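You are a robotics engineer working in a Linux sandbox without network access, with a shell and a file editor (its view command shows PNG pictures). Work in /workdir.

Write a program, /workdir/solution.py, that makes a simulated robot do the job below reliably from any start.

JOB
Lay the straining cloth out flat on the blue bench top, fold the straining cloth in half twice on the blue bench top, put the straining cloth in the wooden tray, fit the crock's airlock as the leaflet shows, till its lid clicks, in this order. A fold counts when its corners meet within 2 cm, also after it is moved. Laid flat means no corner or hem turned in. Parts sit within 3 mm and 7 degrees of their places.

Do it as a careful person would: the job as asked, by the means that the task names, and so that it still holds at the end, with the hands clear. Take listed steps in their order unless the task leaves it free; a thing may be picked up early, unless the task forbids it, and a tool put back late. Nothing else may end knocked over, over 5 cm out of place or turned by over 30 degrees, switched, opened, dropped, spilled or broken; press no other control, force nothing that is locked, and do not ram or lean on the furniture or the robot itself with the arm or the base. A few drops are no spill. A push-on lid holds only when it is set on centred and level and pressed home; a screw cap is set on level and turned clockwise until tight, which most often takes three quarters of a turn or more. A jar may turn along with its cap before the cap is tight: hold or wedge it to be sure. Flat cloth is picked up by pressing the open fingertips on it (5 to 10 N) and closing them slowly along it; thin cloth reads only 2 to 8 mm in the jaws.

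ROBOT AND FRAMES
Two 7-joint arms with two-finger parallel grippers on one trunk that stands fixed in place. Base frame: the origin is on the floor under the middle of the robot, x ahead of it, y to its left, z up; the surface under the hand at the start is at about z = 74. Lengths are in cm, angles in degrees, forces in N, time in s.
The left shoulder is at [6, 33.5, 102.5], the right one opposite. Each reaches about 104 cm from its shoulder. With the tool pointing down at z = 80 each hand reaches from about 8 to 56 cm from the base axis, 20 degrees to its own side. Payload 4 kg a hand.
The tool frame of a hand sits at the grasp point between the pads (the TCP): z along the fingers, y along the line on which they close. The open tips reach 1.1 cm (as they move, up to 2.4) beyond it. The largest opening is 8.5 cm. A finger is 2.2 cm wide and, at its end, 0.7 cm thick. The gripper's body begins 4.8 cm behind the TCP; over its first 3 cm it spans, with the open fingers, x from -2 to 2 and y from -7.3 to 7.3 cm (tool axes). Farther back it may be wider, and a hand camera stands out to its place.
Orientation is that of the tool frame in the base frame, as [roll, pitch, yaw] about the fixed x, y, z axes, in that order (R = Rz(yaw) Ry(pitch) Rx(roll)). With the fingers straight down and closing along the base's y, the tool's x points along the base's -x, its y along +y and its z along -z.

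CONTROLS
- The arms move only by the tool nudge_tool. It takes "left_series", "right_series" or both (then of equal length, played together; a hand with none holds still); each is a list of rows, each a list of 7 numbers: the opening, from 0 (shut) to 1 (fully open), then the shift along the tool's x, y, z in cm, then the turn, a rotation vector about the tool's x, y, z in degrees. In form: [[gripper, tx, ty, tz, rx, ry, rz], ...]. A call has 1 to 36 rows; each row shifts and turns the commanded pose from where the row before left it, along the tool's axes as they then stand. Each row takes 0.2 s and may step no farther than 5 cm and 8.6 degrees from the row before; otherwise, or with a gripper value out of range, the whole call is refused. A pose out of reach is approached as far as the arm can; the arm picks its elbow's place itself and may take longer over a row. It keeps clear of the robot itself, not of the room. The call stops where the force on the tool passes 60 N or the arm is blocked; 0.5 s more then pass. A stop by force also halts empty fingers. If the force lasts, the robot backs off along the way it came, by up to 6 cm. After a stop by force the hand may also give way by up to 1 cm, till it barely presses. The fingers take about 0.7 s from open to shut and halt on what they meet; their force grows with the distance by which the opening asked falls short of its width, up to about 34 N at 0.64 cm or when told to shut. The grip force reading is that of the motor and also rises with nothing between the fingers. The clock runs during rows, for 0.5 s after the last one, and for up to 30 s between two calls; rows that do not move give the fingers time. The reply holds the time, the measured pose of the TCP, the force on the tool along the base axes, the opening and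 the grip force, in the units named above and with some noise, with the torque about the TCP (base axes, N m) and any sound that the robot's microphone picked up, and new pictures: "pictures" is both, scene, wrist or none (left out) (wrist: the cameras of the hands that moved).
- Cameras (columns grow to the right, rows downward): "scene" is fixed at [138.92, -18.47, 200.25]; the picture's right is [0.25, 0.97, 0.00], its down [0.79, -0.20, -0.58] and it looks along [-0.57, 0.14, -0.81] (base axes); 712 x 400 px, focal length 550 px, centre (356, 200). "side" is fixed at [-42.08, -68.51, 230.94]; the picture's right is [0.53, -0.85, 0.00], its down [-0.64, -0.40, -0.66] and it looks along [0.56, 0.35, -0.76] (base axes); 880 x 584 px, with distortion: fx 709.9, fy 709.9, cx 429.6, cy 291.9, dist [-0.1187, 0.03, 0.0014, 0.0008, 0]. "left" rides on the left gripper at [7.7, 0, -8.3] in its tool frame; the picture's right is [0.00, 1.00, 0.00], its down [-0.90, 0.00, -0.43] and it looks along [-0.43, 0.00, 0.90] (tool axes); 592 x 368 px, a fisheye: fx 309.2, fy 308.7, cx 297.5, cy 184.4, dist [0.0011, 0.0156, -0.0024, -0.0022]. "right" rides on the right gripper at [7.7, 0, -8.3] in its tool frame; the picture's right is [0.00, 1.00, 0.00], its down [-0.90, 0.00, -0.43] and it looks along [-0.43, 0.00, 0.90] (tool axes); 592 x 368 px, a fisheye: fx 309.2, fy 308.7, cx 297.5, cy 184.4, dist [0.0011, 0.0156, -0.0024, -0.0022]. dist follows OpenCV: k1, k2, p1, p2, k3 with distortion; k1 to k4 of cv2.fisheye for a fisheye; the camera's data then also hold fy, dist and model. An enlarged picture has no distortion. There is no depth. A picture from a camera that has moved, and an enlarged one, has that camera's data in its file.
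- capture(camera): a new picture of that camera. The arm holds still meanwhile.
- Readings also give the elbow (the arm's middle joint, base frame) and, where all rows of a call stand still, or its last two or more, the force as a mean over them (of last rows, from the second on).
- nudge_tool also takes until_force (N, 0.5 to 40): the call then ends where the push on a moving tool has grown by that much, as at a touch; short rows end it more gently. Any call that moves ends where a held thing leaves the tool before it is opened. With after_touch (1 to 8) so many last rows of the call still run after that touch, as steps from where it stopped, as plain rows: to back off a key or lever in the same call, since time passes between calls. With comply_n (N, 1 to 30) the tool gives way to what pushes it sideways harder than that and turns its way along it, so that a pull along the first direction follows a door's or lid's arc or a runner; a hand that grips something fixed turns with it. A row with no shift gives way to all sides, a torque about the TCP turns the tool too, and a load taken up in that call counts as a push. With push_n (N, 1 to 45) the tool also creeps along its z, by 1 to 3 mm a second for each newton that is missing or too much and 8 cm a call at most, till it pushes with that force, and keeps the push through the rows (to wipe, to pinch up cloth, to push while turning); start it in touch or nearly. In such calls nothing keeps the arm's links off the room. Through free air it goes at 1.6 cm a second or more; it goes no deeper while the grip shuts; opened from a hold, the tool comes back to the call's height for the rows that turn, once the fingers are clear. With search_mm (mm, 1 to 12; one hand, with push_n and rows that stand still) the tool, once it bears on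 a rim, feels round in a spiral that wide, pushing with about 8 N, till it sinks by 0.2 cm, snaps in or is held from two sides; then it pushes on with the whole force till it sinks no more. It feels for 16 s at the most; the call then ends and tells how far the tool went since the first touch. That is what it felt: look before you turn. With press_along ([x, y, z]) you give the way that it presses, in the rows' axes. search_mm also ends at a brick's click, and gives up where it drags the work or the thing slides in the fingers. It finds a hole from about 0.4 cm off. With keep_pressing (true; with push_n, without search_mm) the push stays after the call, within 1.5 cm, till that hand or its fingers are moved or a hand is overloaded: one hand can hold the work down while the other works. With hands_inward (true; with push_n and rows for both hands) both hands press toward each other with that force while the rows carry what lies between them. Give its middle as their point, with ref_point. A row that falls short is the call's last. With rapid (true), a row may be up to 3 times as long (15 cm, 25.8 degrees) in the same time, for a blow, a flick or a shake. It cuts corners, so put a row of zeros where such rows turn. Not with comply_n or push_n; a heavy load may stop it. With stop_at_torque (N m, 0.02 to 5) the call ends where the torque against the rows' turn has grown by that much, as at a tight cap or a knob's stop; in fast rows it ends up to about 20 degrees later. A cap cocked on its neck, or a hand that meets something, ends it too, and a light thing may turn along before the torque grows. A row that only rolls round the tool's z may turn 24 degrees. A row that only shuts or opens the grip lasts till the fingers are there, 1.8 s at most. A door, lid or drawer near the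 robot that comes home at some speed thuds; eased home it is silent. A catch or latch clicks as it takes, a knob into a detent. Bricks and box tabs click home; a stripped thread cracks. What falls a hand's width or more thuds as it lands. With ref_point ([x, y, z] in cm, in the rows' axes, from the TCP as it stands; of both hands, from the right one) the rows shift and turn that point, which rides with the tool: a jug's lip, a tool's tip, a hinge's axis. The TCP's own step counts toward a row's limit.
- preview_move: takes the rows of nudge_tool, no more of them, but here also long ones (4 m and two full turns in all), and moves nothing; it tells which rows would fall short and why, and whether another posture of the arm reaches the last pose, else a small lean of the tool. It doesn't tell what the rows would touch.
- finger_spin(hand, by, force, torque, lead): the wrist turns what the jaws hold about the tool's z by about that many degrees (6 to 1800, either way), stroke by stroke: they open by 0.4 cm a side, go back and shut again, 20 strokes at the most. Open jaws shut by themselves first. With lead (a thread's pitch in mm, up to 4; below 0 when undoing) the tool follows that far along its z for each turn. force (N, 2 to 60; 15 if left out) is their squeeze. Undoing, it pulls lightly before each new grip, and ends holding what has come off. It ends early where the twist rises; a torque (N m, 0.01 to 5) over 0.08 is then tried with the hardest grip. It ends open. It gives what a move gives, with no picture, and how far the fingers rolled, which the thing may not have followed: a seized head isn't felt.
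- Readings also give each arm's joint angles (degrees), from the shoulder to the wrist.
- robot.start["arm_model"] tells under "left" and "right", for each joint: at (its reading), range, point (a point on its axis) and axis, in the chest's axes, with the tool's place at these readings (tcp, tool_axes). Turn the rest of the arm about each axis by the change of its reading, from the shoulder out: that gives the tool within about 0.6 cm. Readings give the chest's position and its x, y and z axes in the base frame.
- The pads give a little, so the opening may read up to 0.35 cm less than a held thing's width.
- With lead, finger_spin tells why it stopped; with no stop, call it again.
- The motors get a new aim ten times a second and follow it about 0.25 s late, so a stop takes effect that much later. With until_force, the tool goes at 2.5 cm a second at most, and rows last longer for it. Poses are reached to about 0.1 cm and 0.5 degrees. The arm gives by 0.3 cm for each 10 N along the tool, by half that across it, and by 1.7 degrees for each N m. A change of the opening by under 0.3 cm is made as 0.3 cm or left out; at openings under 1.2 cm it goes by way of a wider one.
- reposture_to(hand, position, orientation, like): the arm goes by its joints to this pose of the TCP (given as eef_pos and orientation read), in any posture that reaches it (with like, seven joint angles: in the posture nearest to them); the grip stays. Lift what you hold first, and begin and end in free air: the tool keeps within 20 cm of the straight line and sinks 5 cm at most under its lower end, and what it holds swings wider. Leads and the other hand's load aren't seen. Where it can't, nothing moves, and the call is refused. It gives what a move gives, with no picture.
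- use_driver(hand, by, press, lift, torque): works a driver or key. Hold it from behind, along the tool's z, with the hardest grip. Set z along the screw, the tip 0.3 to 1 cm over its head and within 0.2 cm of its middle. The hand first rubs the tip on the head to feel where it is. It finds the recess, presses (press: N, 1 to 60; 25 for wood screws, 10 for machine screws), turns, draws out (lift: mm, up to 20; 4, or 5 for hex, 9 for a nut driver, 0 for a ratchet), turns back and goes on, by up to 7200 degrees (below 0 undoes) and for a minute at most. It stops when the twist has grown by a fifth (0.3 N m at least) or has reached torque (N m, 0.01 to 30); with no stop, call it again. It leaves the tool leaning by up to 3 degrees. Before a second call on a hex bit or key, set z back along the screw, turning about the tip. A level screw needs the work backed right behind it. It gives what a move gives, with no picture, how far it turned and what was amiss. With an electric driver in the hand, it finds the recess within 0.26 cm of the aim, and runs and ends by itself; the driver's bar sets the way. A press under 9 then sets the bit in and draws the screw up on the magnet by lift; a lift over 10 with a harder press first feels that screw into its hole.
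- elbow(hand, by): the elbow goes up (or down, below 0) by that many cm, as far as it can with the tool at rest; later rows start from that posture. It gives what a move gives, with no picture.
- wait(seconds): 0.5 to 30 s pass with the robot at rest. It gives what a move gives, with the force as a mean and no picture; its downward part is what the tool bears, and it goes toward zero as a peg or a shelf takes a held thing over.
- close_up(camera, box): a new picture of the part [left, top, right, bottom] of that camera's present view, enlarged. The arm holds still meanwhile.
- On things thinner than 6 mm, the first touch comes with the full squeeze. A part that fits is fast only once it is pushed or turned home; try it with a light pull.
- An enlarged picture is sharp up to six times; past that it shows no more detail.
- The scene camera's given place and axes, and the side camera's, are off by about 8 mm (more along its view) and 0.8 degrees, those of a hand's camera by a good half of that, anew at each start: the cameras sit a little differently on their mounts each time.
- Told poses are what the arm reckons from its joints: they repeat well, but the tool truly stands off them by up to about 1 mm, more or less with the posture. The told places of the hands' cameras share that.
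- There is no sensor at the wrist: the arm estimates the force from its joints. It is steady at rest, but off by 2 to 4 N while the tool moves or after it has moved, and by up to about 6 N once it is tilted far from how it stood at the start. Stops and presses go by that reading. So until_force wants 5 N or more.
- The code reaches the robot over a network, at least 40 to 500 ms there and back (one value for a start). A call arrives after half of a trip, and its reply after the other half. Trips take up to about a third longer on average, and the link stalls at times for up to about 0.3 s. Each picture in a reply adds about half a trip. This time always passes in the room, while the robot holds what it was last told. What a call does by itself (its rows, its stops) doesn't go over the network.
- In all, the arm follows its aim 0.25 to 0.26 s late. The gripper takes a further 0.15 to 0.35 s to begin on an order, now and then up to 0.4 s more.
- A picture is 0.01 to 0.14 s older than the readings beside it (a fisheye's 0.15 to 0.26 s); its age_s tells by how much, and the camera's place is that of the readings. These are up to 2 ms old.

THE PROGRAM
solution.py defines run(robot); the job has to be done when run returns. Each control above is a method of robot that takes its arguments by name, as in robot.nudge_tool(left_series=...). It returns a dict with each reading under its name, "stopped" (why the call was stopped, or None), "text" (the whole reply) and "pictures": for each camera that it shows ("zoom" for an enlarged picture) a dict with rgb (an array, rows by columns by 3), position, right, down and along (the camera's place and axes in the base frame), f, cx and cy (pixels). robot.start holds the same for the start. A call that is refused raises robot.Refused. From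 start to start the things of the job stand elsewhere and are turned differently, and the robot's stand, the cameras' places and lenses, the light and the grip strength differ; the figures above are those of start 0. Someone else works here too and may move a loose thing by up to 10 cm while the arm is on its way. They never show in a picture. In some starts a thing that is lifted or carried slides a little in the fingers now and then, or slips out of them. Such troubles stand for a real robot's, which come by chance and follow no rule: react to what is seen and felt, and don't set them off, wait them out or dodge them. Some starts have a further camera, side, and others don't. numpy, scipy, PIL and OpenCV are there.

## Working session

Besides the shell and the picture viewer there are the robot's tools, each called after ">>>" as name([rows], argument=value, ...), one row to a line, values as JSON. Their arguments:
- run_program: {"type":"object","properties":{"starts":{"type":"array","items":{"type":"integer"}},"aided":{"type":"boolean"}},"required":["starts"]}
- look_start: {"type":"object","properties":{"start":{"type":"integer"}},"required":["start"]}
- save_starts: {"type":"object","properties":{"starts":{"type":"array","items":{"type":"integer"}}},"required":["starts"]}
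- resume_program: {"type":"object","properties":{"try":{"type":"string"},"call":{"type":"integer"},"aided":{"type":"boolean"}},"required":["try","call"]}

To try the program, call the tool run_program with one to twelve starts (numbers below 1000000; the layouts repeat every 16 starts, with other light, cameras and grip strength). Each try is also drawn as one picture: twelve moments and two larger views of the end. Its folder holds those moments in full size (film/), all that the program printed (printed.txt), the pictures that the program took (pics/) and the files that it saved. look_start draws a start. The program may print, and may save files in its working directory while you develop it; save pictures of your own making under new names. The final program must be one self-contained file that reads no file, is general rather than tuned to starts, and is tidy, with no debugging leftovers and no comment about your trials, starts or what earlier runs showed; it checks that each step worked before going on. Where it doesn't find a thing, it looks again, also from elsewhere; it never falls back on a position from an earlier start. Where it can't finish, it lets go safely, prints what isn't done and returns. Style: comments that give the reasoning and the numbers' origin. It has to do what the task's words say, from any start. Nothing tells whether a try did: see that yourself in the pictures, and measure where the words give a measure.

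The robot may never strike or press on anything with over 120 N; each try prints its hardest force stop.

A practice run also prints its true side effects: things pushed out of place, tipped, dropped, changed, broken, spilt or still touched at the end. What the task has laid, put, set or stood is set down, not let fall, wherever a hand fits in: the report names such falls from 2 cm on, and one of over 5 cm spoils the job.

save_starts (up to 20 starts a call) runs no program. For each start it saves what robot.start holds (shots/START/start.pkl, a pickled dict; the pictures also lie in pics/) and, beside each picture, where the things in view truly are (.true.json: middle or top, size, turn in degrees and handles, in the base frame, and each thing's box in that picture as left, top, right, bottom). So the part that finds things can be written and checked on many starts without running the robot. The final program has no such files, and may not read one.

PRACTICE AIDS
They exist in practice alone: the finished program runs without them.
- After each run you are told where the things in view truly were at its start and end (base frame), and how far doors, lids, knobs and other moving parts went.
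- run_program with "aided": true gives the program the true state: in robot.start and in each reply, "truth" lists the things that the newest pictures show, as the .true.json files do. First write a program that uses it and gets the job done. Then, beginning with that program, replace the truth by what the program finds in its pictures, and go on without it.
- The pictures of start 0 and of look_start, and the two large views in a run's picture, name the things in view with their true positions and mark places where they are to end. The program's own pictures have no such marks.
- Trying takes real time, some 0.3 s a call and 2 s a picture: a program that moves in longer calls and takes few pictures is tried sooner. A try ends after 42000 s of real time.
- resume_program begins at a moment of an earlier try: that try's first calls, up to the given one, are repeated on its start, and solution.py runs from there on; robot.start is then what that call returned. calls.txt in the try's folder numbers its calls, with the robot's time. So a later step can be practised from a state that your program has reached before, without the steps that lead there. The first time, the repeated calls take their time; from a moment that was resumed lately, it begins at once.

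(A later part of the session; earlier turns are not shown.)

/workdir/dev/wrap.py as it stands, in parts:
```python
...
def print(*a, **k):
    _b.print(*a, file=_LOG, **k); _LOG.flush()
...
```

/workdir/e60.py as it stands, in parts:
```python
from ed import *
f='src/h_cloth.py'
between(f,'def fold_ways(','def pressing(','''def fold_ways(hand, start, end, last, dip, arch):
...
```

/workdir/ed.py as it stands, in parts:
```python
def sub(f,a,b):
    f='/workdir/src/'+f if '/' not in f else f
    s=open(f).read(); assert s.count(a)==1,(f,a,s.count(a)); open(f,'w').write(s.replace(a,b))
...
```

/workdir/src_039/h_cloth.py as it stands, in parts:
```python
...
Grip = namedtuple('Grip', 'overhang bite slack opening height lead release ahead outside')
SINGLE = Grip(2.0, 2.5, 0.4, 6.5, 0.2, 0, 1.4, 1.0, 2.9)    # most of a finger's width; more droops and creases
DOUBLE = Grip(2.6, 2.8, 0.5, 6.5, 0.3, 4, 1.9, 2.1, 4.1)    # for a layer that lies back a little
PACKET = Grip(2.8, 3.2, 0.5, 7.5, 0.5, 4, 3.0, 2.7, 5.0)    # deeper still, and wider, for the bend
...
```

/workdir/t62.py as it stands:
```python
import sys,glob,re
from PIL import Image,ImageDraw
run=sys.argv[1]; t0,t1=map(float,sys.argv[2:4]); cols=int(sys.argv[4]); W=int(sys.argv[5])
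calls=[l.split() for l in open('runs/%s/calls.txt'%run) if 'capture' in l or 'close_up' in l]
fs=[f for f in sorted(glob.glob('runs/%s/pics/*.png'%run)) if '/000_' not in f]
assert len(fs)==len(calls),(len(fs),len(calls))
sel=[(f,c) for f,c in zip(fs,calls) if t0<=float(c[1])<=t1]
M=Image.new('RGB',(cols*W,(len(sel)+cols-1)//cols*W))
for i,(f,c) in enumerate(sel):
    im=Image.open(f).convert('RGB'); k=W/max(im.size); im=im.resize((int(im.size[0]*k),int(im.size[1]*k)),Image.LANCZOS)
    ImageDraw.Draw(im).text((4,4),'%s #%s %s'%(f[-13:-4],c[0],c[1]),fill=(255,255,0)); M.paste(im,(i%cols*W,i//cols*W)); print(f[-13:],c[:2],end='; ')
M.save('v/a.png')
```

View /workdir/v/a.png

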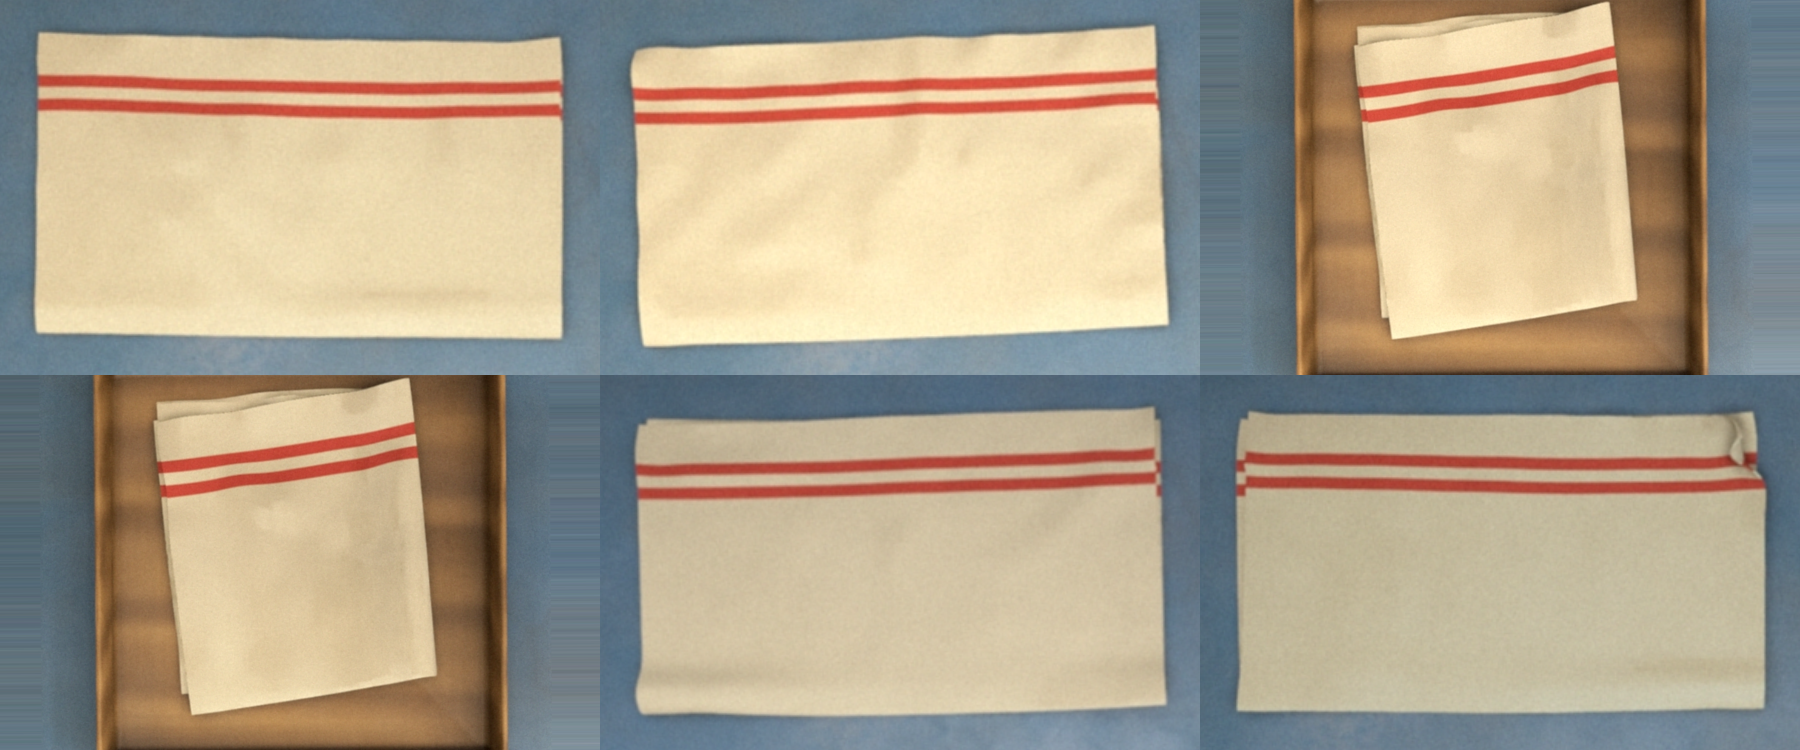

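```bash
cd /workdir && python3 t62.py 039_start508 480 1250 8 225 | tr ';' '\n' | tail -3; cp v/a.png v/b.png; python3 t62.py 039_start513 660 900 7 255 >/dev/null
```

```text
 609_right.png ['550', '1226.3']
 /615_zoom.png ['556', '1242.0']
 
```

View /workdir/v/b.png

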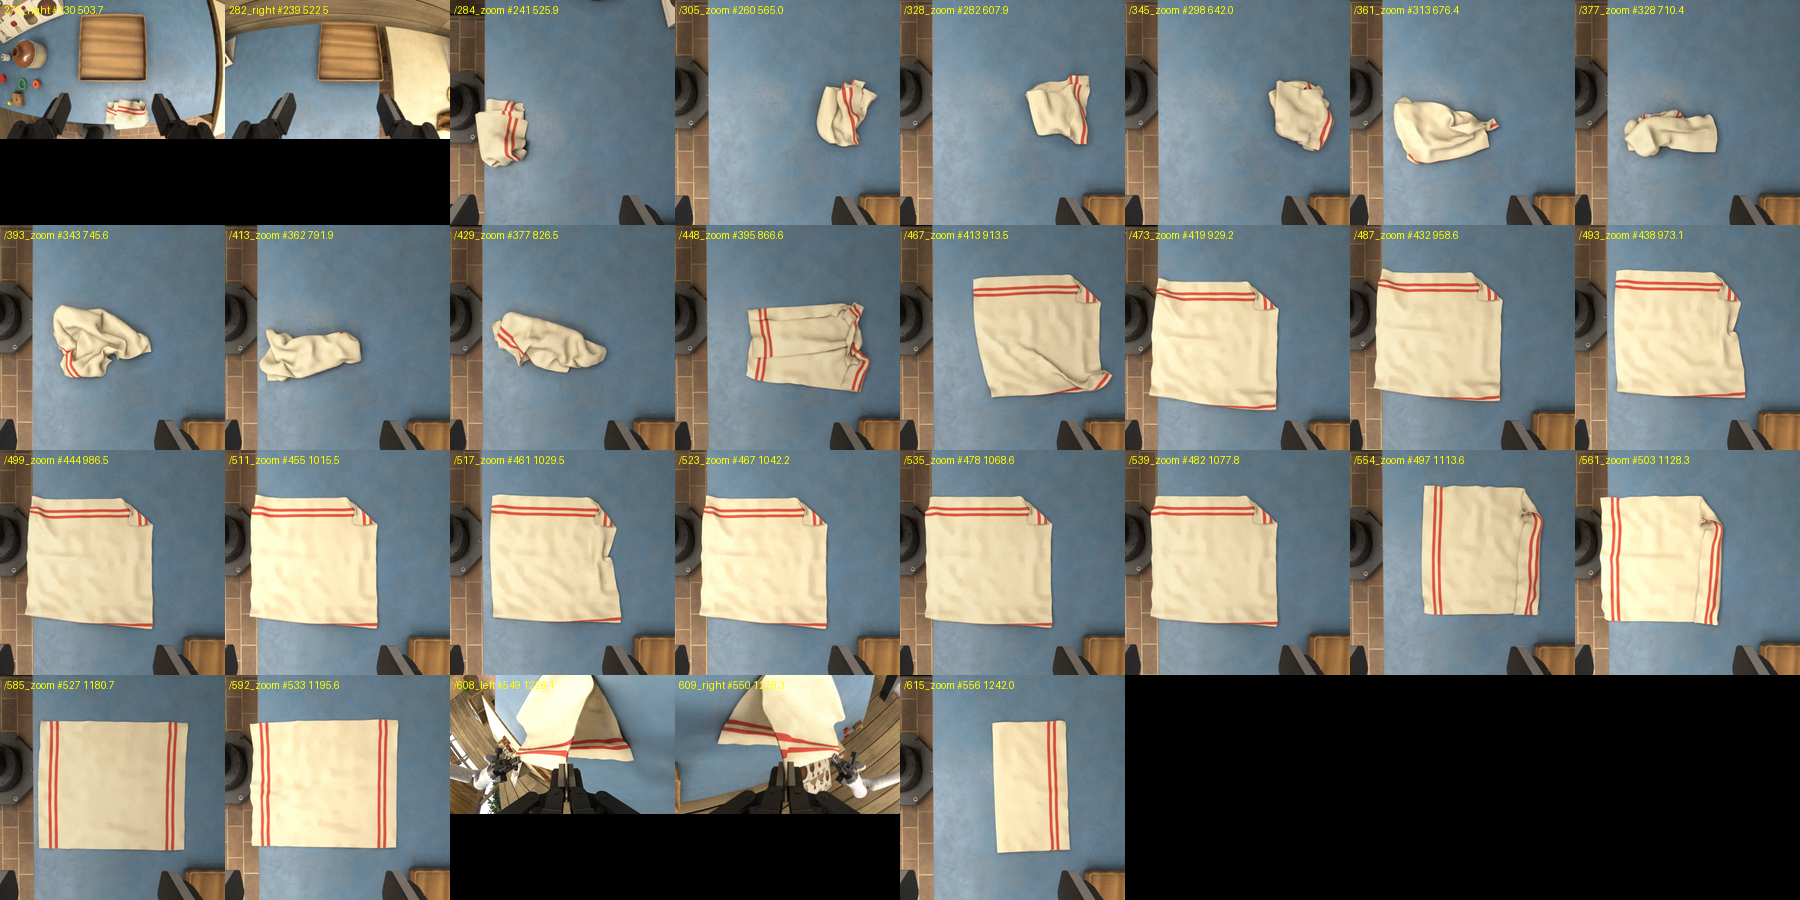

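View /workdir/v/a.png

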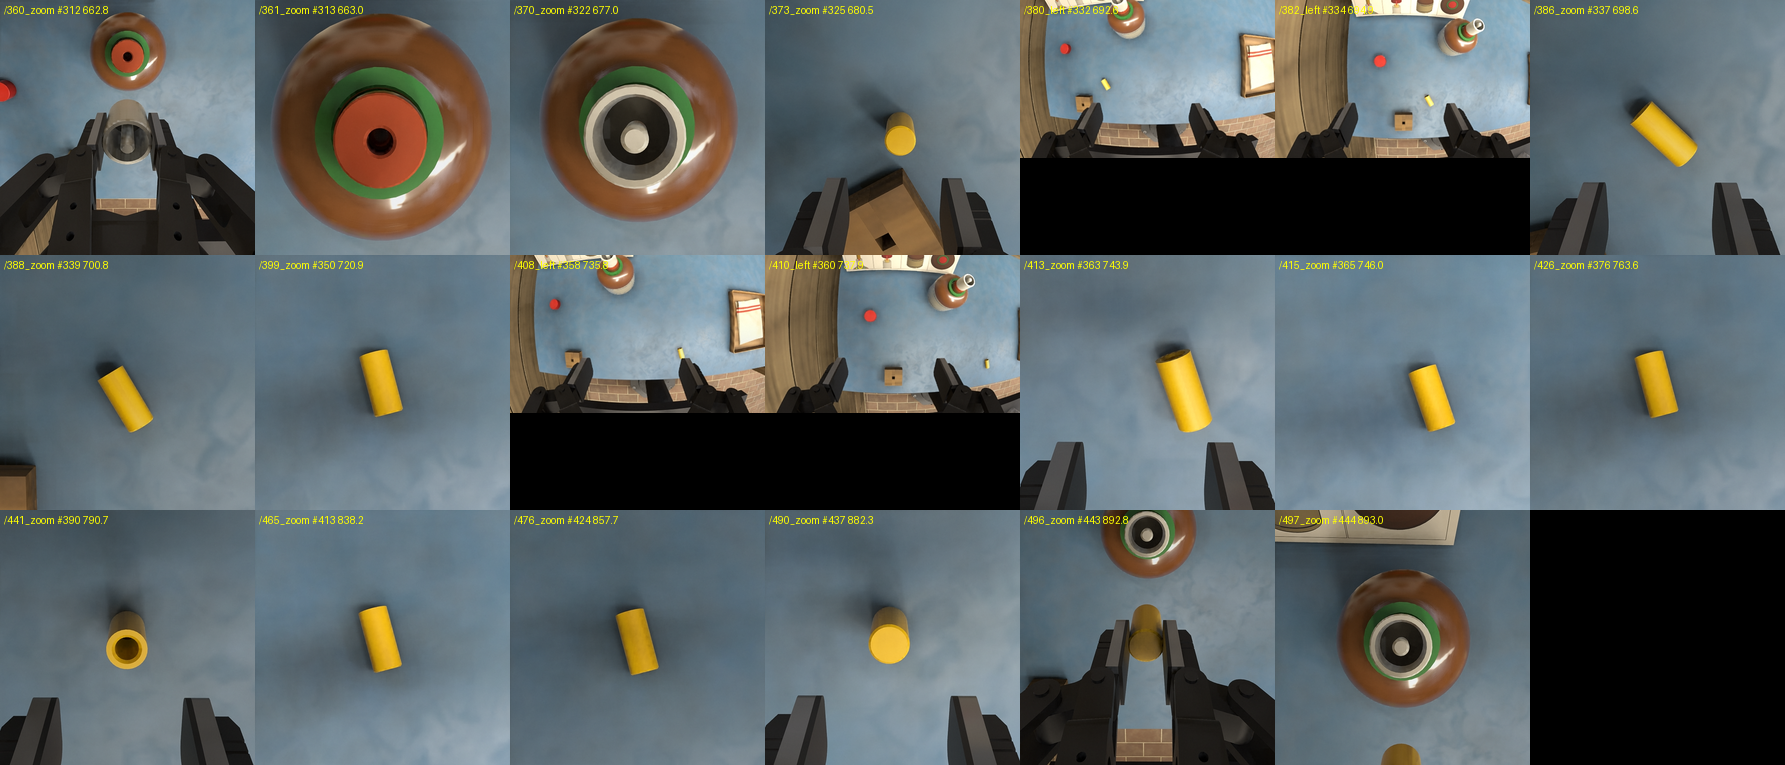

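```bash
cd /workdir && python3 - <<'E'
from ed import *
sub('src/h_cloth.py',"DOUBLE = Grip(2.6, 2.8, 0.5, 6.5, 0.3, 4, 1.9, 2.1, 4.1)","DOUBLE = Grip(2.6, 2.8, 0.5, 6.5, 0.3, 4, 1.9, 2.0, 4.5)")
E
./mk.sh final && python3 names.py | grep -v "unused local"; diff solution.py solution_039.py; rm -rf src_040; cp -r src src_040; cp solution.py solution_040.py; md5sum solution.py
```

```text
2163 solution.py
unused globals ['run']
1144c1144
< DOUBLE = Grip(2.6, 2.8, 0.5, 6.5, 0.3, 4, 1.9, 2.0, 4.5)    # for a layer that lies back a little
---
> DOUBLE = Grip(2.6, 2.8, 0.5, 6.5, 0.3, 4, 1.9, 2.1, 4.1)    # for a layer that lies back a little
f32447604aafe9f0e4231caef5a6a4f8  solution.py
```

>>> run_program(starts=[598,599,600,601,602,603,604,605,606,607,608,609], aided=false)

```text
start 598: the program ran to its end; ended at 618 s after 317 calls; force stops 0; side effects: none; picture: runs/040_start598/film.png
truly, at the start (base frame, cm): straining cloth middle [53.9, -1.6, 76.0], its own corners [[45.5, 1.9, 74.1], [44.0, -8.5, 75.9], [57.1, -10.3, 74.2], [64.2, 11.6, 74.1]], 28% lying open; blue bench top top [67.0, 0.1, 74.0], turned -90.0 degrees; wooden tray top [58.8, -30.5, 74.4], turned -84.0 degrees; cider crock middle [63.5, 31.7, 81.6], turned -44.0 degrees; green neck ring middle [36.4, 32.8, 74.5], turned -104.0 degrees; rubber bung middle [34.9, 20.5, 75.4], turned 149.0 degrees; airlock cup middle [44.6, 32.6, 77.5], turned 96.0 degrees; yellow float middle [37.0, 25.6, 76.0], turned -63.0 degrees; red airlock lid middle [47.3, 14.7, 75.1], turned 80.0 degrees; drilled block middle [40.5, 41.1, 75.5], turned -90.0 degrees; wooden tray middle [58.8, -30.5, 75.7], turned -84.0 degrees
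truly, at the end (base frame, cm): straining cloth middle [59.5, -29.9, 74.8], its own corners [[66.5, -19.6, 74.8], [66.8, -19.8, 75.1], [66.0, -19.6, 74.5], [66.5, -19.6, 74.6]], 26% lying open; blue bench top top [67.0, 0.1, 74.0], turned -90.0 degrees; wooden tray top [59.0, -30.9, 74.4], turned -84.0 degrees; cider crock middle [63.5, 31.7, 81.6], turned -44.0 degrees; green neck ring middle [63.6, 31.6, 87.3], turned -133.0 degrees; rubber bung middle [63.5, 31.6, 89.0], turned 91.0 degrees; airlock cup middle [63.5, 31.6, 91.7], turned 153.0 degrees; yellow float middle [63.6, 31.5, 93.6], turned -123.0 degrees; red airlock lid middle [63.5, 31.6, 95.1], turned 90.0 degrees; wooden tray middle [59.0, -30.9, 75.7], turned -84.0 degrees; drilled block middle [40.5, 41.1, 75.5], turned -90.0 degrees; airlock leaflet middle [88.2, 38.4, 87.3], turned -86.0 degrees
Done.

start 599: the program ran to its end; ended at 666 s after 331 calls; force stops 0; side effects: none; picture: runs/040_start599/film.png
truly, at the start (base frame, cm): straining cloth middle [58.1, 9.5, 76.1], its own corners [[50.3, 13.6, 74.1], [47.1, 5.1, 75.0], [62.4, -2.1, 74.1], [58.1, 13.5, 77.2]], 24% lying open; blue bench top top [77.0, 5.1, 74.0], turned -90.0 degrees; wooden tray top [70.4, -31.6, 74.4], turned -63.0 degrees; cider crock middle [70.5, 38.8, 81.6], turned -137.0 degrees; green neck ring middle [56.1, 38.1, 74.5], turned 173.0 degrees; rubber bung middle [54.9, 57.5, 75.4], turned 16.0 degrees; airlock cup middle [55.3, 25.8, 75.7], turned -164.0 degrees; yellow float middle [57.1, 21.6, 76.0], turned 119.0 degrees; red airlock lid middle [67.2, 55.2, 75.1], turned -23.0 degrees
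truly, at the end (base frame, cm): straining cloth middle [70.8, -30.5, 74.7], its own corners [[75.0, -18.9, 74.8], [75.2, -18.9, 74.9], [74.8, -18.9, 75.0], [75.3, -18.7, 74.6]], 26% lying open; blue bench top top [77.0, 5.1, 74.0], turned -90.0 degrees; wooden tray top [70.3, -31.8, 74.4], turned -63.0 degrees; cider crock middle [70.5, 38.8, 81.6], turned -137.0 degrees; green neck ring middle [70.5, 38.8, 87.3], turned -156.0 degrees; rubber bung middle [70.6, 38.8, 89.0], turned 16.0 degrees; airlock cup middle [70.6, 38.8, 91.7], turned 26.0 degrees; yellow float middle [70.5, 38.8, 93.6], turned 117.0 degrees; red airlock lid middle [70.6, 38.8, 95.1], turned -30.0 degrees; drilled block middle [50.5, 46.1, 75.5], turned -90.0 degrees; wooden tray middle [70.3, -31.8, 75.7], turned -63.0 degrees
Done.

start 600: the program ran to its end; ended at 721 s after 328 calls; force stops 0; side effects: none; picture: runs/040_start600/film.png
truly, at the start (base frame, cm): straining cloth middle [58.8, -7.7, 75.9], its own corners [[52.9, 0.0, 74.1], [48.4, -9.8, 74.9], [57.3, -18.0, 74.1], [75.3, -3.1, 74.1]], 28% lying open; blue bench top top [72.0, -9.9, 74.0], turned -90.0 degrees; wooden tray top [68.0, -46.7, 74.4], turned -108.0 degrees; cider crock middle [66.0, 16.4, 81.6], turned 154.0 degrees; green neck ring middle [51.3, 13.7, 74.5], turned 17.0 degrees; rubber bung middle [48.4, 3.2, 75.4], turned -113.0 degrees; airlock cup middle [56.6, 29.8, 77.5], turned 3.0 degrees; yellow float middle [60.9, 45.1, 76.0], turned 26.0 degrees; red airlock lid middle [72.8, 36.0, 75.1], turned 43.0 degrees; drilled block middle [45.5, 31.1, 75.5], turned -90.0 degrees
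truly, at the end (base frame, cm): straining cloth middle [68.9, -46.4, 74.7], its own corners [[80.4, -41.4, 74.7], [80.2, -41.3, 74.9], [80.1, -41.1, 75.0], [80.5, -41.4, 74.5]], 26% lying open; blue bench top top [72.0, -9.9, 74.0], turned -90.0 degrees; wooden tray top [67.8, -47.0, 74.4], turned -108.0 degrees; cider crock middle [66.0, 16.4, 81.6], turned 154.0 degrees; green neck ring middle [66.0, 16.4, 87.3], turned 31.0 degrees; rubber bung middle [66.1, 16.4, 89.0], turned -116.0 degrees; airlock cup middle [66.1, 16.4, 91.7], turned -1.0 degrees; yellow float middle [66.1, 16.3, 93.6], turned 27.0 degrees; red airlock lid middle [66.1, 16.4, 95.1], turned 37.0 degrees; drilled block middle [45.5, 31.1, 75.5], turned -90.0 degrees; wooden tray middle [67.8, -47.0, 75.7], turned -108.0 degrees
Done.

start 601: the program ran to its end; ended at 1684 s after 725 calls; force stops 0; side effects: none; picture: runs/040_start601/film.png
truly, at the start (base frame, cm): straining cloth middle [62.7, -9.0, 75.9], its own corners [[54.5, -6.0, 74.1], [53.5, -15.2, 75.2], [69.6, -15.1, 74.1], [62.3, -5.9, 77.5]], 25% lying open; blue bench top top [72.0, -9.9, 74.0], turned -90.0 degrees; wooden tray top [64.2, -51.4, 74.4], turned -71.0 degrees; cider crock middle [73.4, 18.1, 81.6], turned 141.0 degrees; green neck ring middle [61.4, 39.7, 74.5], turned -101.0 degrees; rubber bung middle [56.4, 29.4, 75.4], turned -124.0 degrees; airlock cup middle [72.1, 34.9, 77.5], turned -158.0 degrees; yellow float middle [40.8, 22.2, 76.0], turned 87.0 degrees; red airlock lid middle [60.4, 19.6, 75.1], turned -32.0 degrees; drilled block middle [45.5, 31.1, 75.5], turned -90.0 degrees
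truly, at the end (base frame, cm): straining cloth middle [64.9, -51.1, 74.8], its own corners [[68.6, -39.3, 74.5], [69.0, -39.4, 74.6], [68.9, -39.3, 74.7], [68.9, -39.5, 75.6]], 26% lying open; blue bench top top [72.0, -9.9, 74.0], turned -90.0 degrees; wooden tray top [64.5, -52.0, 74.4], turned -70.0 degrees; cider crock middle [73.4, 18.1, 81.6], turned 141.0 degrees; green neck ring middle [73.5, 18.1, 87.3], turned -100.0 degrees; rubber bung middle [73.5, 18.1, 89.0], turned -123.0 degrees; airlock cup middle [73.5, 18.1, 91.7], turned -157.0 degrees; yellow float middle [73.5, 18.0, 93.6], turned 55.0 degrees; red airlock lid middle [73.6, 18.1, 95.1], turned -61.0 degrees; drilled block middle [45.5, 31.1, 75.5], turned -90.0 degrees; wooden tray middle [64.5, -52.0, 75.7], turned -70.0 degrees
Trouble with the cloth after 617 s: the cloth does not lie folded in the tray.
Done.

start 602: the program ran to its end; ended at 652 s after 292 calls; force stops 0; side effects: none; picture: runs/040_start602/film.png
truly, at the start (base frame, cm): straining cloth middle [57.2, 2.3, 76.0], its own corners [[51.5, 8.9, 74.1], [46.3, 0.5, 74.7], [57.9, -9.1, 74.1], [69.0, 9.3, 74.1]], 25% lying open; blue bench top top [72.0, 0.1, 74.0], turned -90.0 degrees; wooden tray top [69.7, -39.5, 74.4], turned -66.0 degrees; cider crock middle [72.6, 26.9, 81.6], turned -67.0 degrees; green neck ring middle [42.8, 49.8, 74.5], turned -159.0 degrees; rubber bung middle [57.8, 42.0, 75.4], turned -81.0 degrees; airlock cup middle [43.1, 27.0, 77.5], turned -169.0 degrees; yellow float middle [69.7, 48.0, 76.0], turned 98.0 degrees; red airlock lid middle [59.3, 29.2, 75.1], turned -7.0 degrees; drilled block middle [45.5, 41.1, 75.5], turned -90.0 degrees
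truly, at the end (base frame, cm): straining cloth middle [71.0, -39.8, 74.8], its own corners [[75.1, -28.2, 74.5], [75.7, -28.1, 74.9], [75.4, -28.0, 74.8], [75.2, -28.4, 74.6]], 27% lying open; blue bench top top [72.0, 0.1, 74.0], turned -90.0 degrees; wooden tray top [70.1, -40.0, 74.4], turned -66.0 degrees; cider crock middle [72.6, 26.9, 81.6], turned -67.0 degrees; green neck ring middle [72.7, 26.9, 87.3], turned -129.0 degrees; rubber bung middle [72.7, 26.8, 89.0], turned -81.0 degrees; airlock cup middle [72.7, 26.8, 91.7], turned 164.0 degrees; yellow float middle [72.7, 26.7, 93.6], turned 98.0 degrees; red airlock lid middle [72.7, 26.8, 95.1], turned -31.0 degrees; drilled block middle [45.5, 41.1, 75.5], turned -90.0 degrees; wooden tray middle [70.1, -40.0, 75.7], turned -66.0 degrees
Done.

start 603: the program ran to its end; ended at 703 s after 348 calls; force stops 0; side effects: none; picture: runs/040_start603/film.png
truly, at the start (base frame, cm): straining cloth middle [50.9, -17.3, 76.0], its own corners [[44.8, -9.6, 74.1], [40.7, -20.8, 75.3], [51.9, -28.4, 74.1], [67.4, -10.0, 74.1]], 28% lying open; blue bench top top [67.0, -14.9, 74.0], turned -90.0 degrees; wooden tray top [53.0, -43.3, 74.4], turned -102.0 degrees; cider crock middle [69.7, 7.4, 81.6], turned -26.0 degrees; green neck ring middle [46.3, 34.5, 74.5], turned 172.0 degrees; rubber bung middle [57.3, 34.2, 75.4], turned -58.0 degrees; airlock cup middle [49.8, -0.1, 77.5], turned 157.0 degrees; yellow float middle [57.2, 24.3, 76.0], turned 123.0 degrees; red airlock lid middle [49.4, 8.1, 75.1], turned 70.0 degrees; drilled block middle [40.5, 26.1, 75.5], turned -90.0 degrees; wooden tray middle [53.0, -43.3, 75.7], turned -102.0 degrees; airlock leaflet middle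 [89.9, 25.1, 87.3], turned -90.0 degrees
truly, at the end (base frame, cm): straining cloth middle [53.6, -43.4, 74.8], its own corners [[64.6, -37.2, 74.6], [64.2, -36.9, 74.8], [63.7, -36.7, 75.0], [64.6, -37.3, 74.5]], 26% lying open; blue bench top top [67.0, -14.9, 74.0], turned -90.0 degrees; wooden tray top [53.1, -43.9, 74.4], turned -101.0 degrees; cider crock middle [69.7, 7.3, 81.6], turned -26.0 degrees; green neck ring middle [69.8, 7.3, 87.3], turned 112.0 degrees; rubber bung middle [69.8, 7.3, 89.0], turned -60.0 degrees; airlock cup middle [69.8, 7.3, 91.7], turned 157.0 degrees; yellow float middle [69.7, 7.2, 93.6], turned 129.0 degrees; red airlock lid middle [69.8, 7.3, 95.1], turned 69.0 degrees; drilled block middle [40.5, 26.1, 75.5], turned -90.0 degrees; wooden tray middle [53.1, -43.9, 75.7], turned -101.0 degrees
Done.

start 604: the program ran to its end; ended at 1695 s after 695 calls; force stops 0; side effects: none; picture: runs/040_start604/film.png
truly, at the start (base frame, cm): straining cloth middle [65.4, -8.4, 76.0], its own corners [[58.0, -1.4, 74.1], [53.0, -10.4, 75.5], [65.7, -21.6, 74.1], [77.4, -1.4, 74.1]], 29% lying open; blue bench top top [77.0, -9.9, 74.0], turned -90.0 degrees; wooden tray top [73.8, -43.1, 74.4], turned -89.0 degrees; cider crock middle [72.3, 18.3, 81.6], turned -85.0 degrees; green neck ring middle [58.4, 27.7, 74.5], turned -6.0 degrees; rubber bung middle [59.2, 17.2, 75.4], turned 114.0 degrees; airlock cup middle [71.9, 37.9, 77.5], turned 16.0 degrees; yellow float middle [47.8, 37.1, 76.0], turned 102.0 degrees; red airlock lid middle [60.5, 44.2, 75.1], turned 139.0 degrees; drilled block middle [50.5, 31.1, 75.5], turned -90.0 degrees
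truly, at the end (base frame, cm): straining cloth middle [61.2, -23.0, 74.8], its own corners [[44.8, -5.6, 74.1], [44.8, -39.6, 75.1], [68.9, -28.7, 78.2], [83.4, -12.3, 74.3]], 71% lying open; blue bench top top [77.0, -9.9, 74.0], turned -90.0 degrees; wooden tray top [74.4, -43.1, 74.4], turned -89.0 degrees; cider crock middle [72.3, 18.3, 81.6], turned -85.0 degrees; green neck ring middle [58.4, 27.7, 74.5], turned -6.0 degrees; rubber bung middle [59.2, 17.2, 75.4], turned 114.0 degrees; airlock cup middle [71.9, 37.9, 77.5], turned 16.0 degrees; yellow float middle [47.8, 37.1, 76.0], turned 102.0 degrees; red airlock lid middle [60.5, 44.2, 75.1], turned 139.0 degrees; drilled block middle [50.5, 31.1, 75.5], turned -90.0 degrees; wooden tray middle [74.4, -43.1, 75.7], turned -89.0 degrees
Trouble with the cloth after 371 s: the corners of the fold do not meet.
Laying the cloth flat: the pinch took no cloth
The fingers missed a corner.
Trouble with the cloth after 1671 s: the cloth would not lie flat.
Stopped: no go at the cloth succeeded. Not done: lay the cloth flat, fold it twice, put it in the tray, fit the ring, fit the bung, fit the cup, fit the float, fit the lid.

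start 605: the program ran to its end; ended at 802 s after 381 calls; force stops 0; side effects: none; picture: runs/040_start605/film.png
truly, at the start (base frame, cm): straining cloth middle [49.6, -8.1, 76.0], its own corners [[42.3, -3.0, 74.1], [39.2, -12.9, 74.6], [50.9, -17.3, 74.1], [59.8, -2.0, 74.1]], 26% lying open; blue bench top top [67.0, -4.9, 74.0], turned -90.0 degrees; wooden tray top [62.3, -40.5, 74.4], turned -105.0 degrees; cider crock middle [67.6, 15.7, 81.6], turned -119.0 degrees; green neck ring middle [52.9, 8.2, 74.5], turned -54.0 degrees; rubber bung middle [36.0, 28.5, 75.4], turned -149.0 degrees; airlock cup middle [57.7, 29.1, 77.5], turned -47.0 degrees; yellow float middle [58.7, 52.2, 76.0], turned -109.0 degrees; red airlock lid middle [49.8, 30.2, 75.1], turned 48.0 degrees; drilled block middle [40.5, 36.1, 75.5], turned -90.0 degrees; wooden tray middle [62.3, -40.5, 75.7], turned -105.0 degrees
truly, at the end (base frame, cm): straining cloth middle [62.8, -41.2, 74.8], its own corners [[73.1, -34.0, 74.6], [73.3, -34.3, 74.7], [73.4, -34.7, 75.1], [72.8, -34.1, 74.5]], 26% lying open; blue bench top top [67.0, -4.9, 74.0], turned -90.0 degrees; wooden tray top [62.1, -40.7, 74.4], turned -105.0 degrees; cider crock middle [67.6, 15.7, 81.6], turned -119.0 degrees; green neck ring middle [67.7, 15.7, 87.3], turned -54.0 degrees; rubber bung middle [67.6, 15.7, 89.0], turned 136.0 degrees; airlock cup middle [67.6, 15.6, 91.7], turned -45.0 degrees; yellow float middle [67.6, 15.6, 93.6], turned -104.0 degrees; red airlock lid middle [67.6, 15.6, 95.1], turned 28.0 degrees; drilled block middle [40.5, 36.1, 75.5], turned -90.0 degrees; wooden tray middle [62.1, -40.7, 75.7], turned -105.0 degrees; airlock leaflet middle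 [87.7, 29.3, 87.3], turned -93.0 degrees
The fingers missed a corner.
Done.

start 606: the program ran to its end; ended at 776 s after 371 calls; force stops 0; side effects: none; picture: runs/040_start606/film.png
truly, at the start (base frame, cm): straining cloth middle [58.0, -6.5, 76.0], its own corners [[55.2, 2.0, 74.1], [47.2, -4.5, 74.3], [54.9, -16.3, 74.1], [63.0, -7.9, 80.3]], 24% lying open; blue bench top top [77.0, -4.9, 74.0], turned -90.0 degrees; wooden tray top [70.7, -47.9, 74.4], turned -100.0 degrees; cider crock middle [68.7, 12.4, 81.6], turned 54.0 degrees; green neck ring middle [67.8, 36.2, 74.5], turned -94.0 degrees; rubber bung middle [49.9, 49.2, 75.4], turned -130.0 degrees; airlock cup middle [50.2, 23.8, 77.5], turned -27.0 degrees; yellow float middle [68.2, 42.7, 76.0], turned 22.0 degrees; red airlock lid middle [62.8, 27.1, 75.1], turned 17.0 degrees; drilled block middle [50.5, 36.1, 75.5], turned -90.0 degrees
truly, at the end (base frame, cm): straining cloth middle [71.8, -47.2, 74.8], its own corners [[80.8, -39.0, 75.5], [81.1, -39.3, 75.3], [81.2, -38.9, 75.0], [81.6, -39.3, 74.7]], 26% lying open; blue bench top top [77.0, -4.9, 74.0], turned -90.0 degrees; wooden tray top [70.4, -48.3, 74.4], turned -101.0 degrees; cider crock middle [68.7, 12.4, 81.6], turned 54.0 degrees; green neck ring middle [68.7, 12.4, 87.3], turned -123.0 degrees; rubber bung middle [68.8, 12.4, 89.0], turned -129.0 degrees; airlock cup middle [68.7, 12.4, 91.7], turned -21.0 degrees; yellow float middle [68.7, 12.4, 93.6], turned 29.0 degrees; red airlock lid middle [68.7, 12.4, 95.1], turned 30.0 degrees; drilled block middle [50.5, 36.1, 75.5], turned -90.0 degrees; wooden tray middle [70.4, -48.3, 75.7], turned -101.0 degrees
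Done.

start 607: the program ran to its end; ended at 836 s after 349 calls; force stops 0; side effects: none; picture: runs/040_start607/film.png
truly, at the start (base frame, cm): straining cloth middle [59.5, -7.4, 75.8], its own corners [[51.7, -1.5, 74.1], [48.5, -12.0, 76.1], [63.0, -19.4, 74.1], [71.8, 3.8, 74.1]], 31% lying open; blue bench top top [72.0, -4.9, 74.0], turned -90.0 degrees; wooden tray top [63.3, -39.1, 74.4], turned -110.0 degrees; cider crock middle [64.2, 12.6, 81.6], turned 69.0 degrees; green neck ring middle [48.0, 25.6, 74.5], turned 70.0 degrees; rubber bung middle [53.7, 34.9, 75.4], turned -172.0 degrees; airlock cup middle [48.0, 14.8, 77.5], turned 165.0 degrees; yellow float middle [50.6, 9.8, 76.0], turned -43.0 degrees; red airlock lid middle [63.3, 31.0, 75.1], turned 84.0 degrees; drilled block middle [45.5, 36.1, 75.5], turned -90.0 degrees; wooden tray middle [63.3, -39.1, 75.7], turned -110.0 degrees
truly, at the end (base frame, cm): straining cloth middle [64.8, -39.0, 74.8], its own corners [[75.2, -32.3, 74.7], [75.5, -32.4, 74.5], [75.3, -32.6, 75.1], [75.3, -33.0, 75.1]], 26% lying open; blue bench top top [72.0, -4.9, 74.0], turned -90.0 degrees; wooden tray top [63.1, -39.3, 74.4], turned -110.0 degrees; cider crock middle [64.2, 12.6, 81.6], turned 69.0 degrees; green neck ring middle [64.2, 12.6, 87.3], turned 10.0 degrees; rubber bung middle [64.3, 12.6, 89.0], turned -173.0 degrees; airlock cup middle [64.2, 12.5, 91.7], turned 170.0 degrees; yellow float middle [64.3, 12.4, 93.6], turned -38.0 degrees; red airlock lid middle [64.2, 12.5, 95.1], turned 90.0 degrees; drilled block middle [45.5, 36.1, 75.5], turned -90.0 degrees; wooden tray middle [63.1, -39.3, 75.7], turned -110.0 degrees
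Fitting the airlock: the ring slipped out
Done.

start 608: the program ran to its end; ended at 706 s after 358 calls; force stops 0; side effects: none; picture: runs/040_start608/film.png
truly, at the start (base frame, cm): straining cloth middle [51.3, -13.0, 76.1], its own corners [[45.2, -5.8, 74.1], [41.4, -16.4, 74.7], [50.7, -24.7, 74.1], [53.1, -5.4, 75.2]], 23% lying open; blue bench top top [72.0, -9.9, 74.0], turned -90.0 degrees; wooden tray top [65.2, -36.8, 74.4], turned -82.0 degrees; cider crock middle [62.9, 17.5, 81.6], turned -142.0 degrees; green neck ring middle [42.8, 41.2, 74.5], turned -165.0 degrees; rubber bung middle [54.8, 31.9, 75.4], turned 72.0 degrees; airlock cup middle [47.1, 22.2, 77.5], turned 139.0 degrees; yellow float middle [61.8, 4.2, 76.0], turned -25.0 degrees; red airlock lid middle [57.8, 41.7, 75.1], turned 44.0 degrees; drilled block middle [45.5, 31.1, 75.5], turned -90.0 degrees
truly, at the end (base frame, cm): straining cloth middle [66.1, -36.5, 74.7], its own corners [[72.1, -25.7, 74.5], [72.2, -25.9, 74.7], [72.5, -25.7, 75.0], [72.7, -26.1, 75.0]], 26% lying open; blue bench top top [72.0, -9.9, 74.0], turned -90.0 degrees; wooden tray top [65.5, -37.2, 74.4], turned -82.0 degrees; cider crock middle [62.9, 17.5, 81.6], turned -142.0 degrees; green neck ring middle [63.0, 17.5, 87.3], turned -105.0 degrees; rubber bung middle [63.0, 17.4, 89.0], turned 72.0 degrees; airlock cup middle [63.0, 17.5, 91.7], turned 168.0 degrees; yellow float middle [62.9, 17.4, 93.6], turned -41.0 degrees; red airlock lid middle [63.0, 17.5, 95.1], turned 41.0 degrees; drilled block middle [45.5, 31.1, 75.5], turned -90.0 degrees; wooden tray middle [65.5, -37.2, 75.7], turned -82.0 degrees; airlock leaflet middle [87.3, 25.0, 87.3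], turned -105.0 degrees
Done.

start 609: the program ran to its end; ended at 658 s after 291 calls; force stops 0; side effects: none; picture: runs/040_start609/film.png
truly, at the start (base frame, cm): straining cloth middle [52.8, -3.6, 75.9], its own corners [[45.9, 2.5, 74.1], [41.3, -6.2, 75.3], [51.2, -14.3, 74.3], [64.1, 2.0, 74.1]], 31% lying open; blue bench top top [67.0, 0.1, 74.0], turned -90.0 degrees; wooden tray top [57.1, -36.4, 74.4], turned -85.0 degrees; cider crock middle [70.9, 22.9, 81.6], turned -161.0 degrees; green neck ring middle [51.2, 27.7, 74.5], turned -45.0 degrees; rubber bung middle [59.1, 35.8, 75.4], turned -117.0 degrees; airlock cup middle [47.7, 14.1, 77.5], turned 168.0 degrees; yellow float middle [46.6, 36.5, 76.0], turned 124.0 degrees; red airlock lid middle [62.7, 49.5, 75.1], turned 82.0 degrees; drilled block middle [40.5, 41.1, 75.5], turned -90.0 degrees; wooden tray middle [57.1, -36.4, 75.7], turned -85.0 degrees
truly, at the end (base frame, cm): straining cloth middle [57.8, -37.7, 74.8], its own corners [[64.8, -27.4, 74.5], [65.1, -27.6, 75.2], [65.0, -27.4, 75.0], [64.6, -27.5, 74.8]], 26% lying open; blue bench top top [67.0, 0.1, 74.0], turned -90.0 degrees; wooden tray top [57.3, -37.1, 74.4], turned -85.0 degrees; cider crock middle [70.9, 22.9, 81.6], turned -161.0 degrees; green neck ring middle [70.9, 23.0, 87.3], turned -74.0 degrees; rubber bung middle [70.9, 22.9, 89.0], turned -119.0 degrees; airlock cup middle [70.8, 22.8, 91.7], turned 175.0 degrees; yellow float middle [70.8, 22.9, 93.6], turned 157.0 degrees; red airlock lid middle [70.8, 22.8, 95.1], turned 90.0 degrees; wooden tray middle [57.3, -37.1, 75.7], turned -85.0 degrees; drilled block middle [40.5, 41.1, 75.5], turned -90.0 degrees
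Done.
```

```bash
cd /workdir && md5sum solution.py solution_040.py && cat > t79.py <<'E'
import numpy as np
C={598:[[66.5,-19.6,74.8],[66.8,-19.8,75.1],[66.0,-19.6,74.5],[66.5,-19.6,74.6]],
599:[[75.0,-18.9,74.8],[75.2,-18.9,74.9],[74.8,-18.9,75.0],[75.3,-18.7,74.6]],
600:[[80.4,-41.4,74.7],[80.2,-41.3,74.9],[80.1,-41.1,75.0],[80.5,-41.4,74.5]],
601:[[68.6,-39.3,74.5],[69.0,-39.4,74.6],[68.9,-39.3,74.7],[68.9,-39.5,75.6]],
602:[[75.1,-28.2,74.5],[75.7,-28.1,74.9],[75.4,-28.0,74.8],[75.2,-28.4,74.6]],
603:[[64.6,-37.2,74.6],[64.2,-36.9,74.8],[63.7,-36.7,75.0],[64.6,-37.3,74.5]],
605:[[73.1,-34.0,74.6],[73.3,-34.3,74.7],[73.4,-34.7,75.1],[72.8,-34.1,74.5]],
606:[[80.8,-39.0,75.5],[81.1,-39.3,75.3],[81.2,-38.9,75.0],[81.6,-39.3,74.7]],
607:[[75.2,-32.3,74.7],[75.5,-32.4,74.5],[75.3,-32.6,75.1],[75.3,-33.0,75.1]],
608:[[72.1,-25.7,74.5],[72.2,-25.9,74.7],[72.5,-25.7,75.0],[72.7,-26.1,75.0]],
609:[[64.8,-27.4,74.5],[65.1,-27.6,75.2],[65.0,-27.4,75.0],[64.6,-27.5,74.8]]}
for s,T in C.items():
    T=np.array(T); D=T[:,None]-T[None]; print(s,'%.2f'%np.linalg.norm(D,axis=-1).max(),end='; ')
E
python3 t79.py; python3 t62.py 040_start604 150 1700 10 180 >/dev/null; cp v/a.png v/b.png; python3 t62.py 040_start601 300 1400 10 180 >/dev/null
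```

```text
f32447604aafe9f0e4231caef5a6a4f8  solution.py
f32447604aafe9f0e4231caef5a6a4f8  solution_040.py
598 1.02; 599 0.67; 600 0.71; 601 1.16; 602 0.73; 603 1.19; 605 1.04; 606 1.17; 607 0.87; 608 0.88; 609 0.79; 
```

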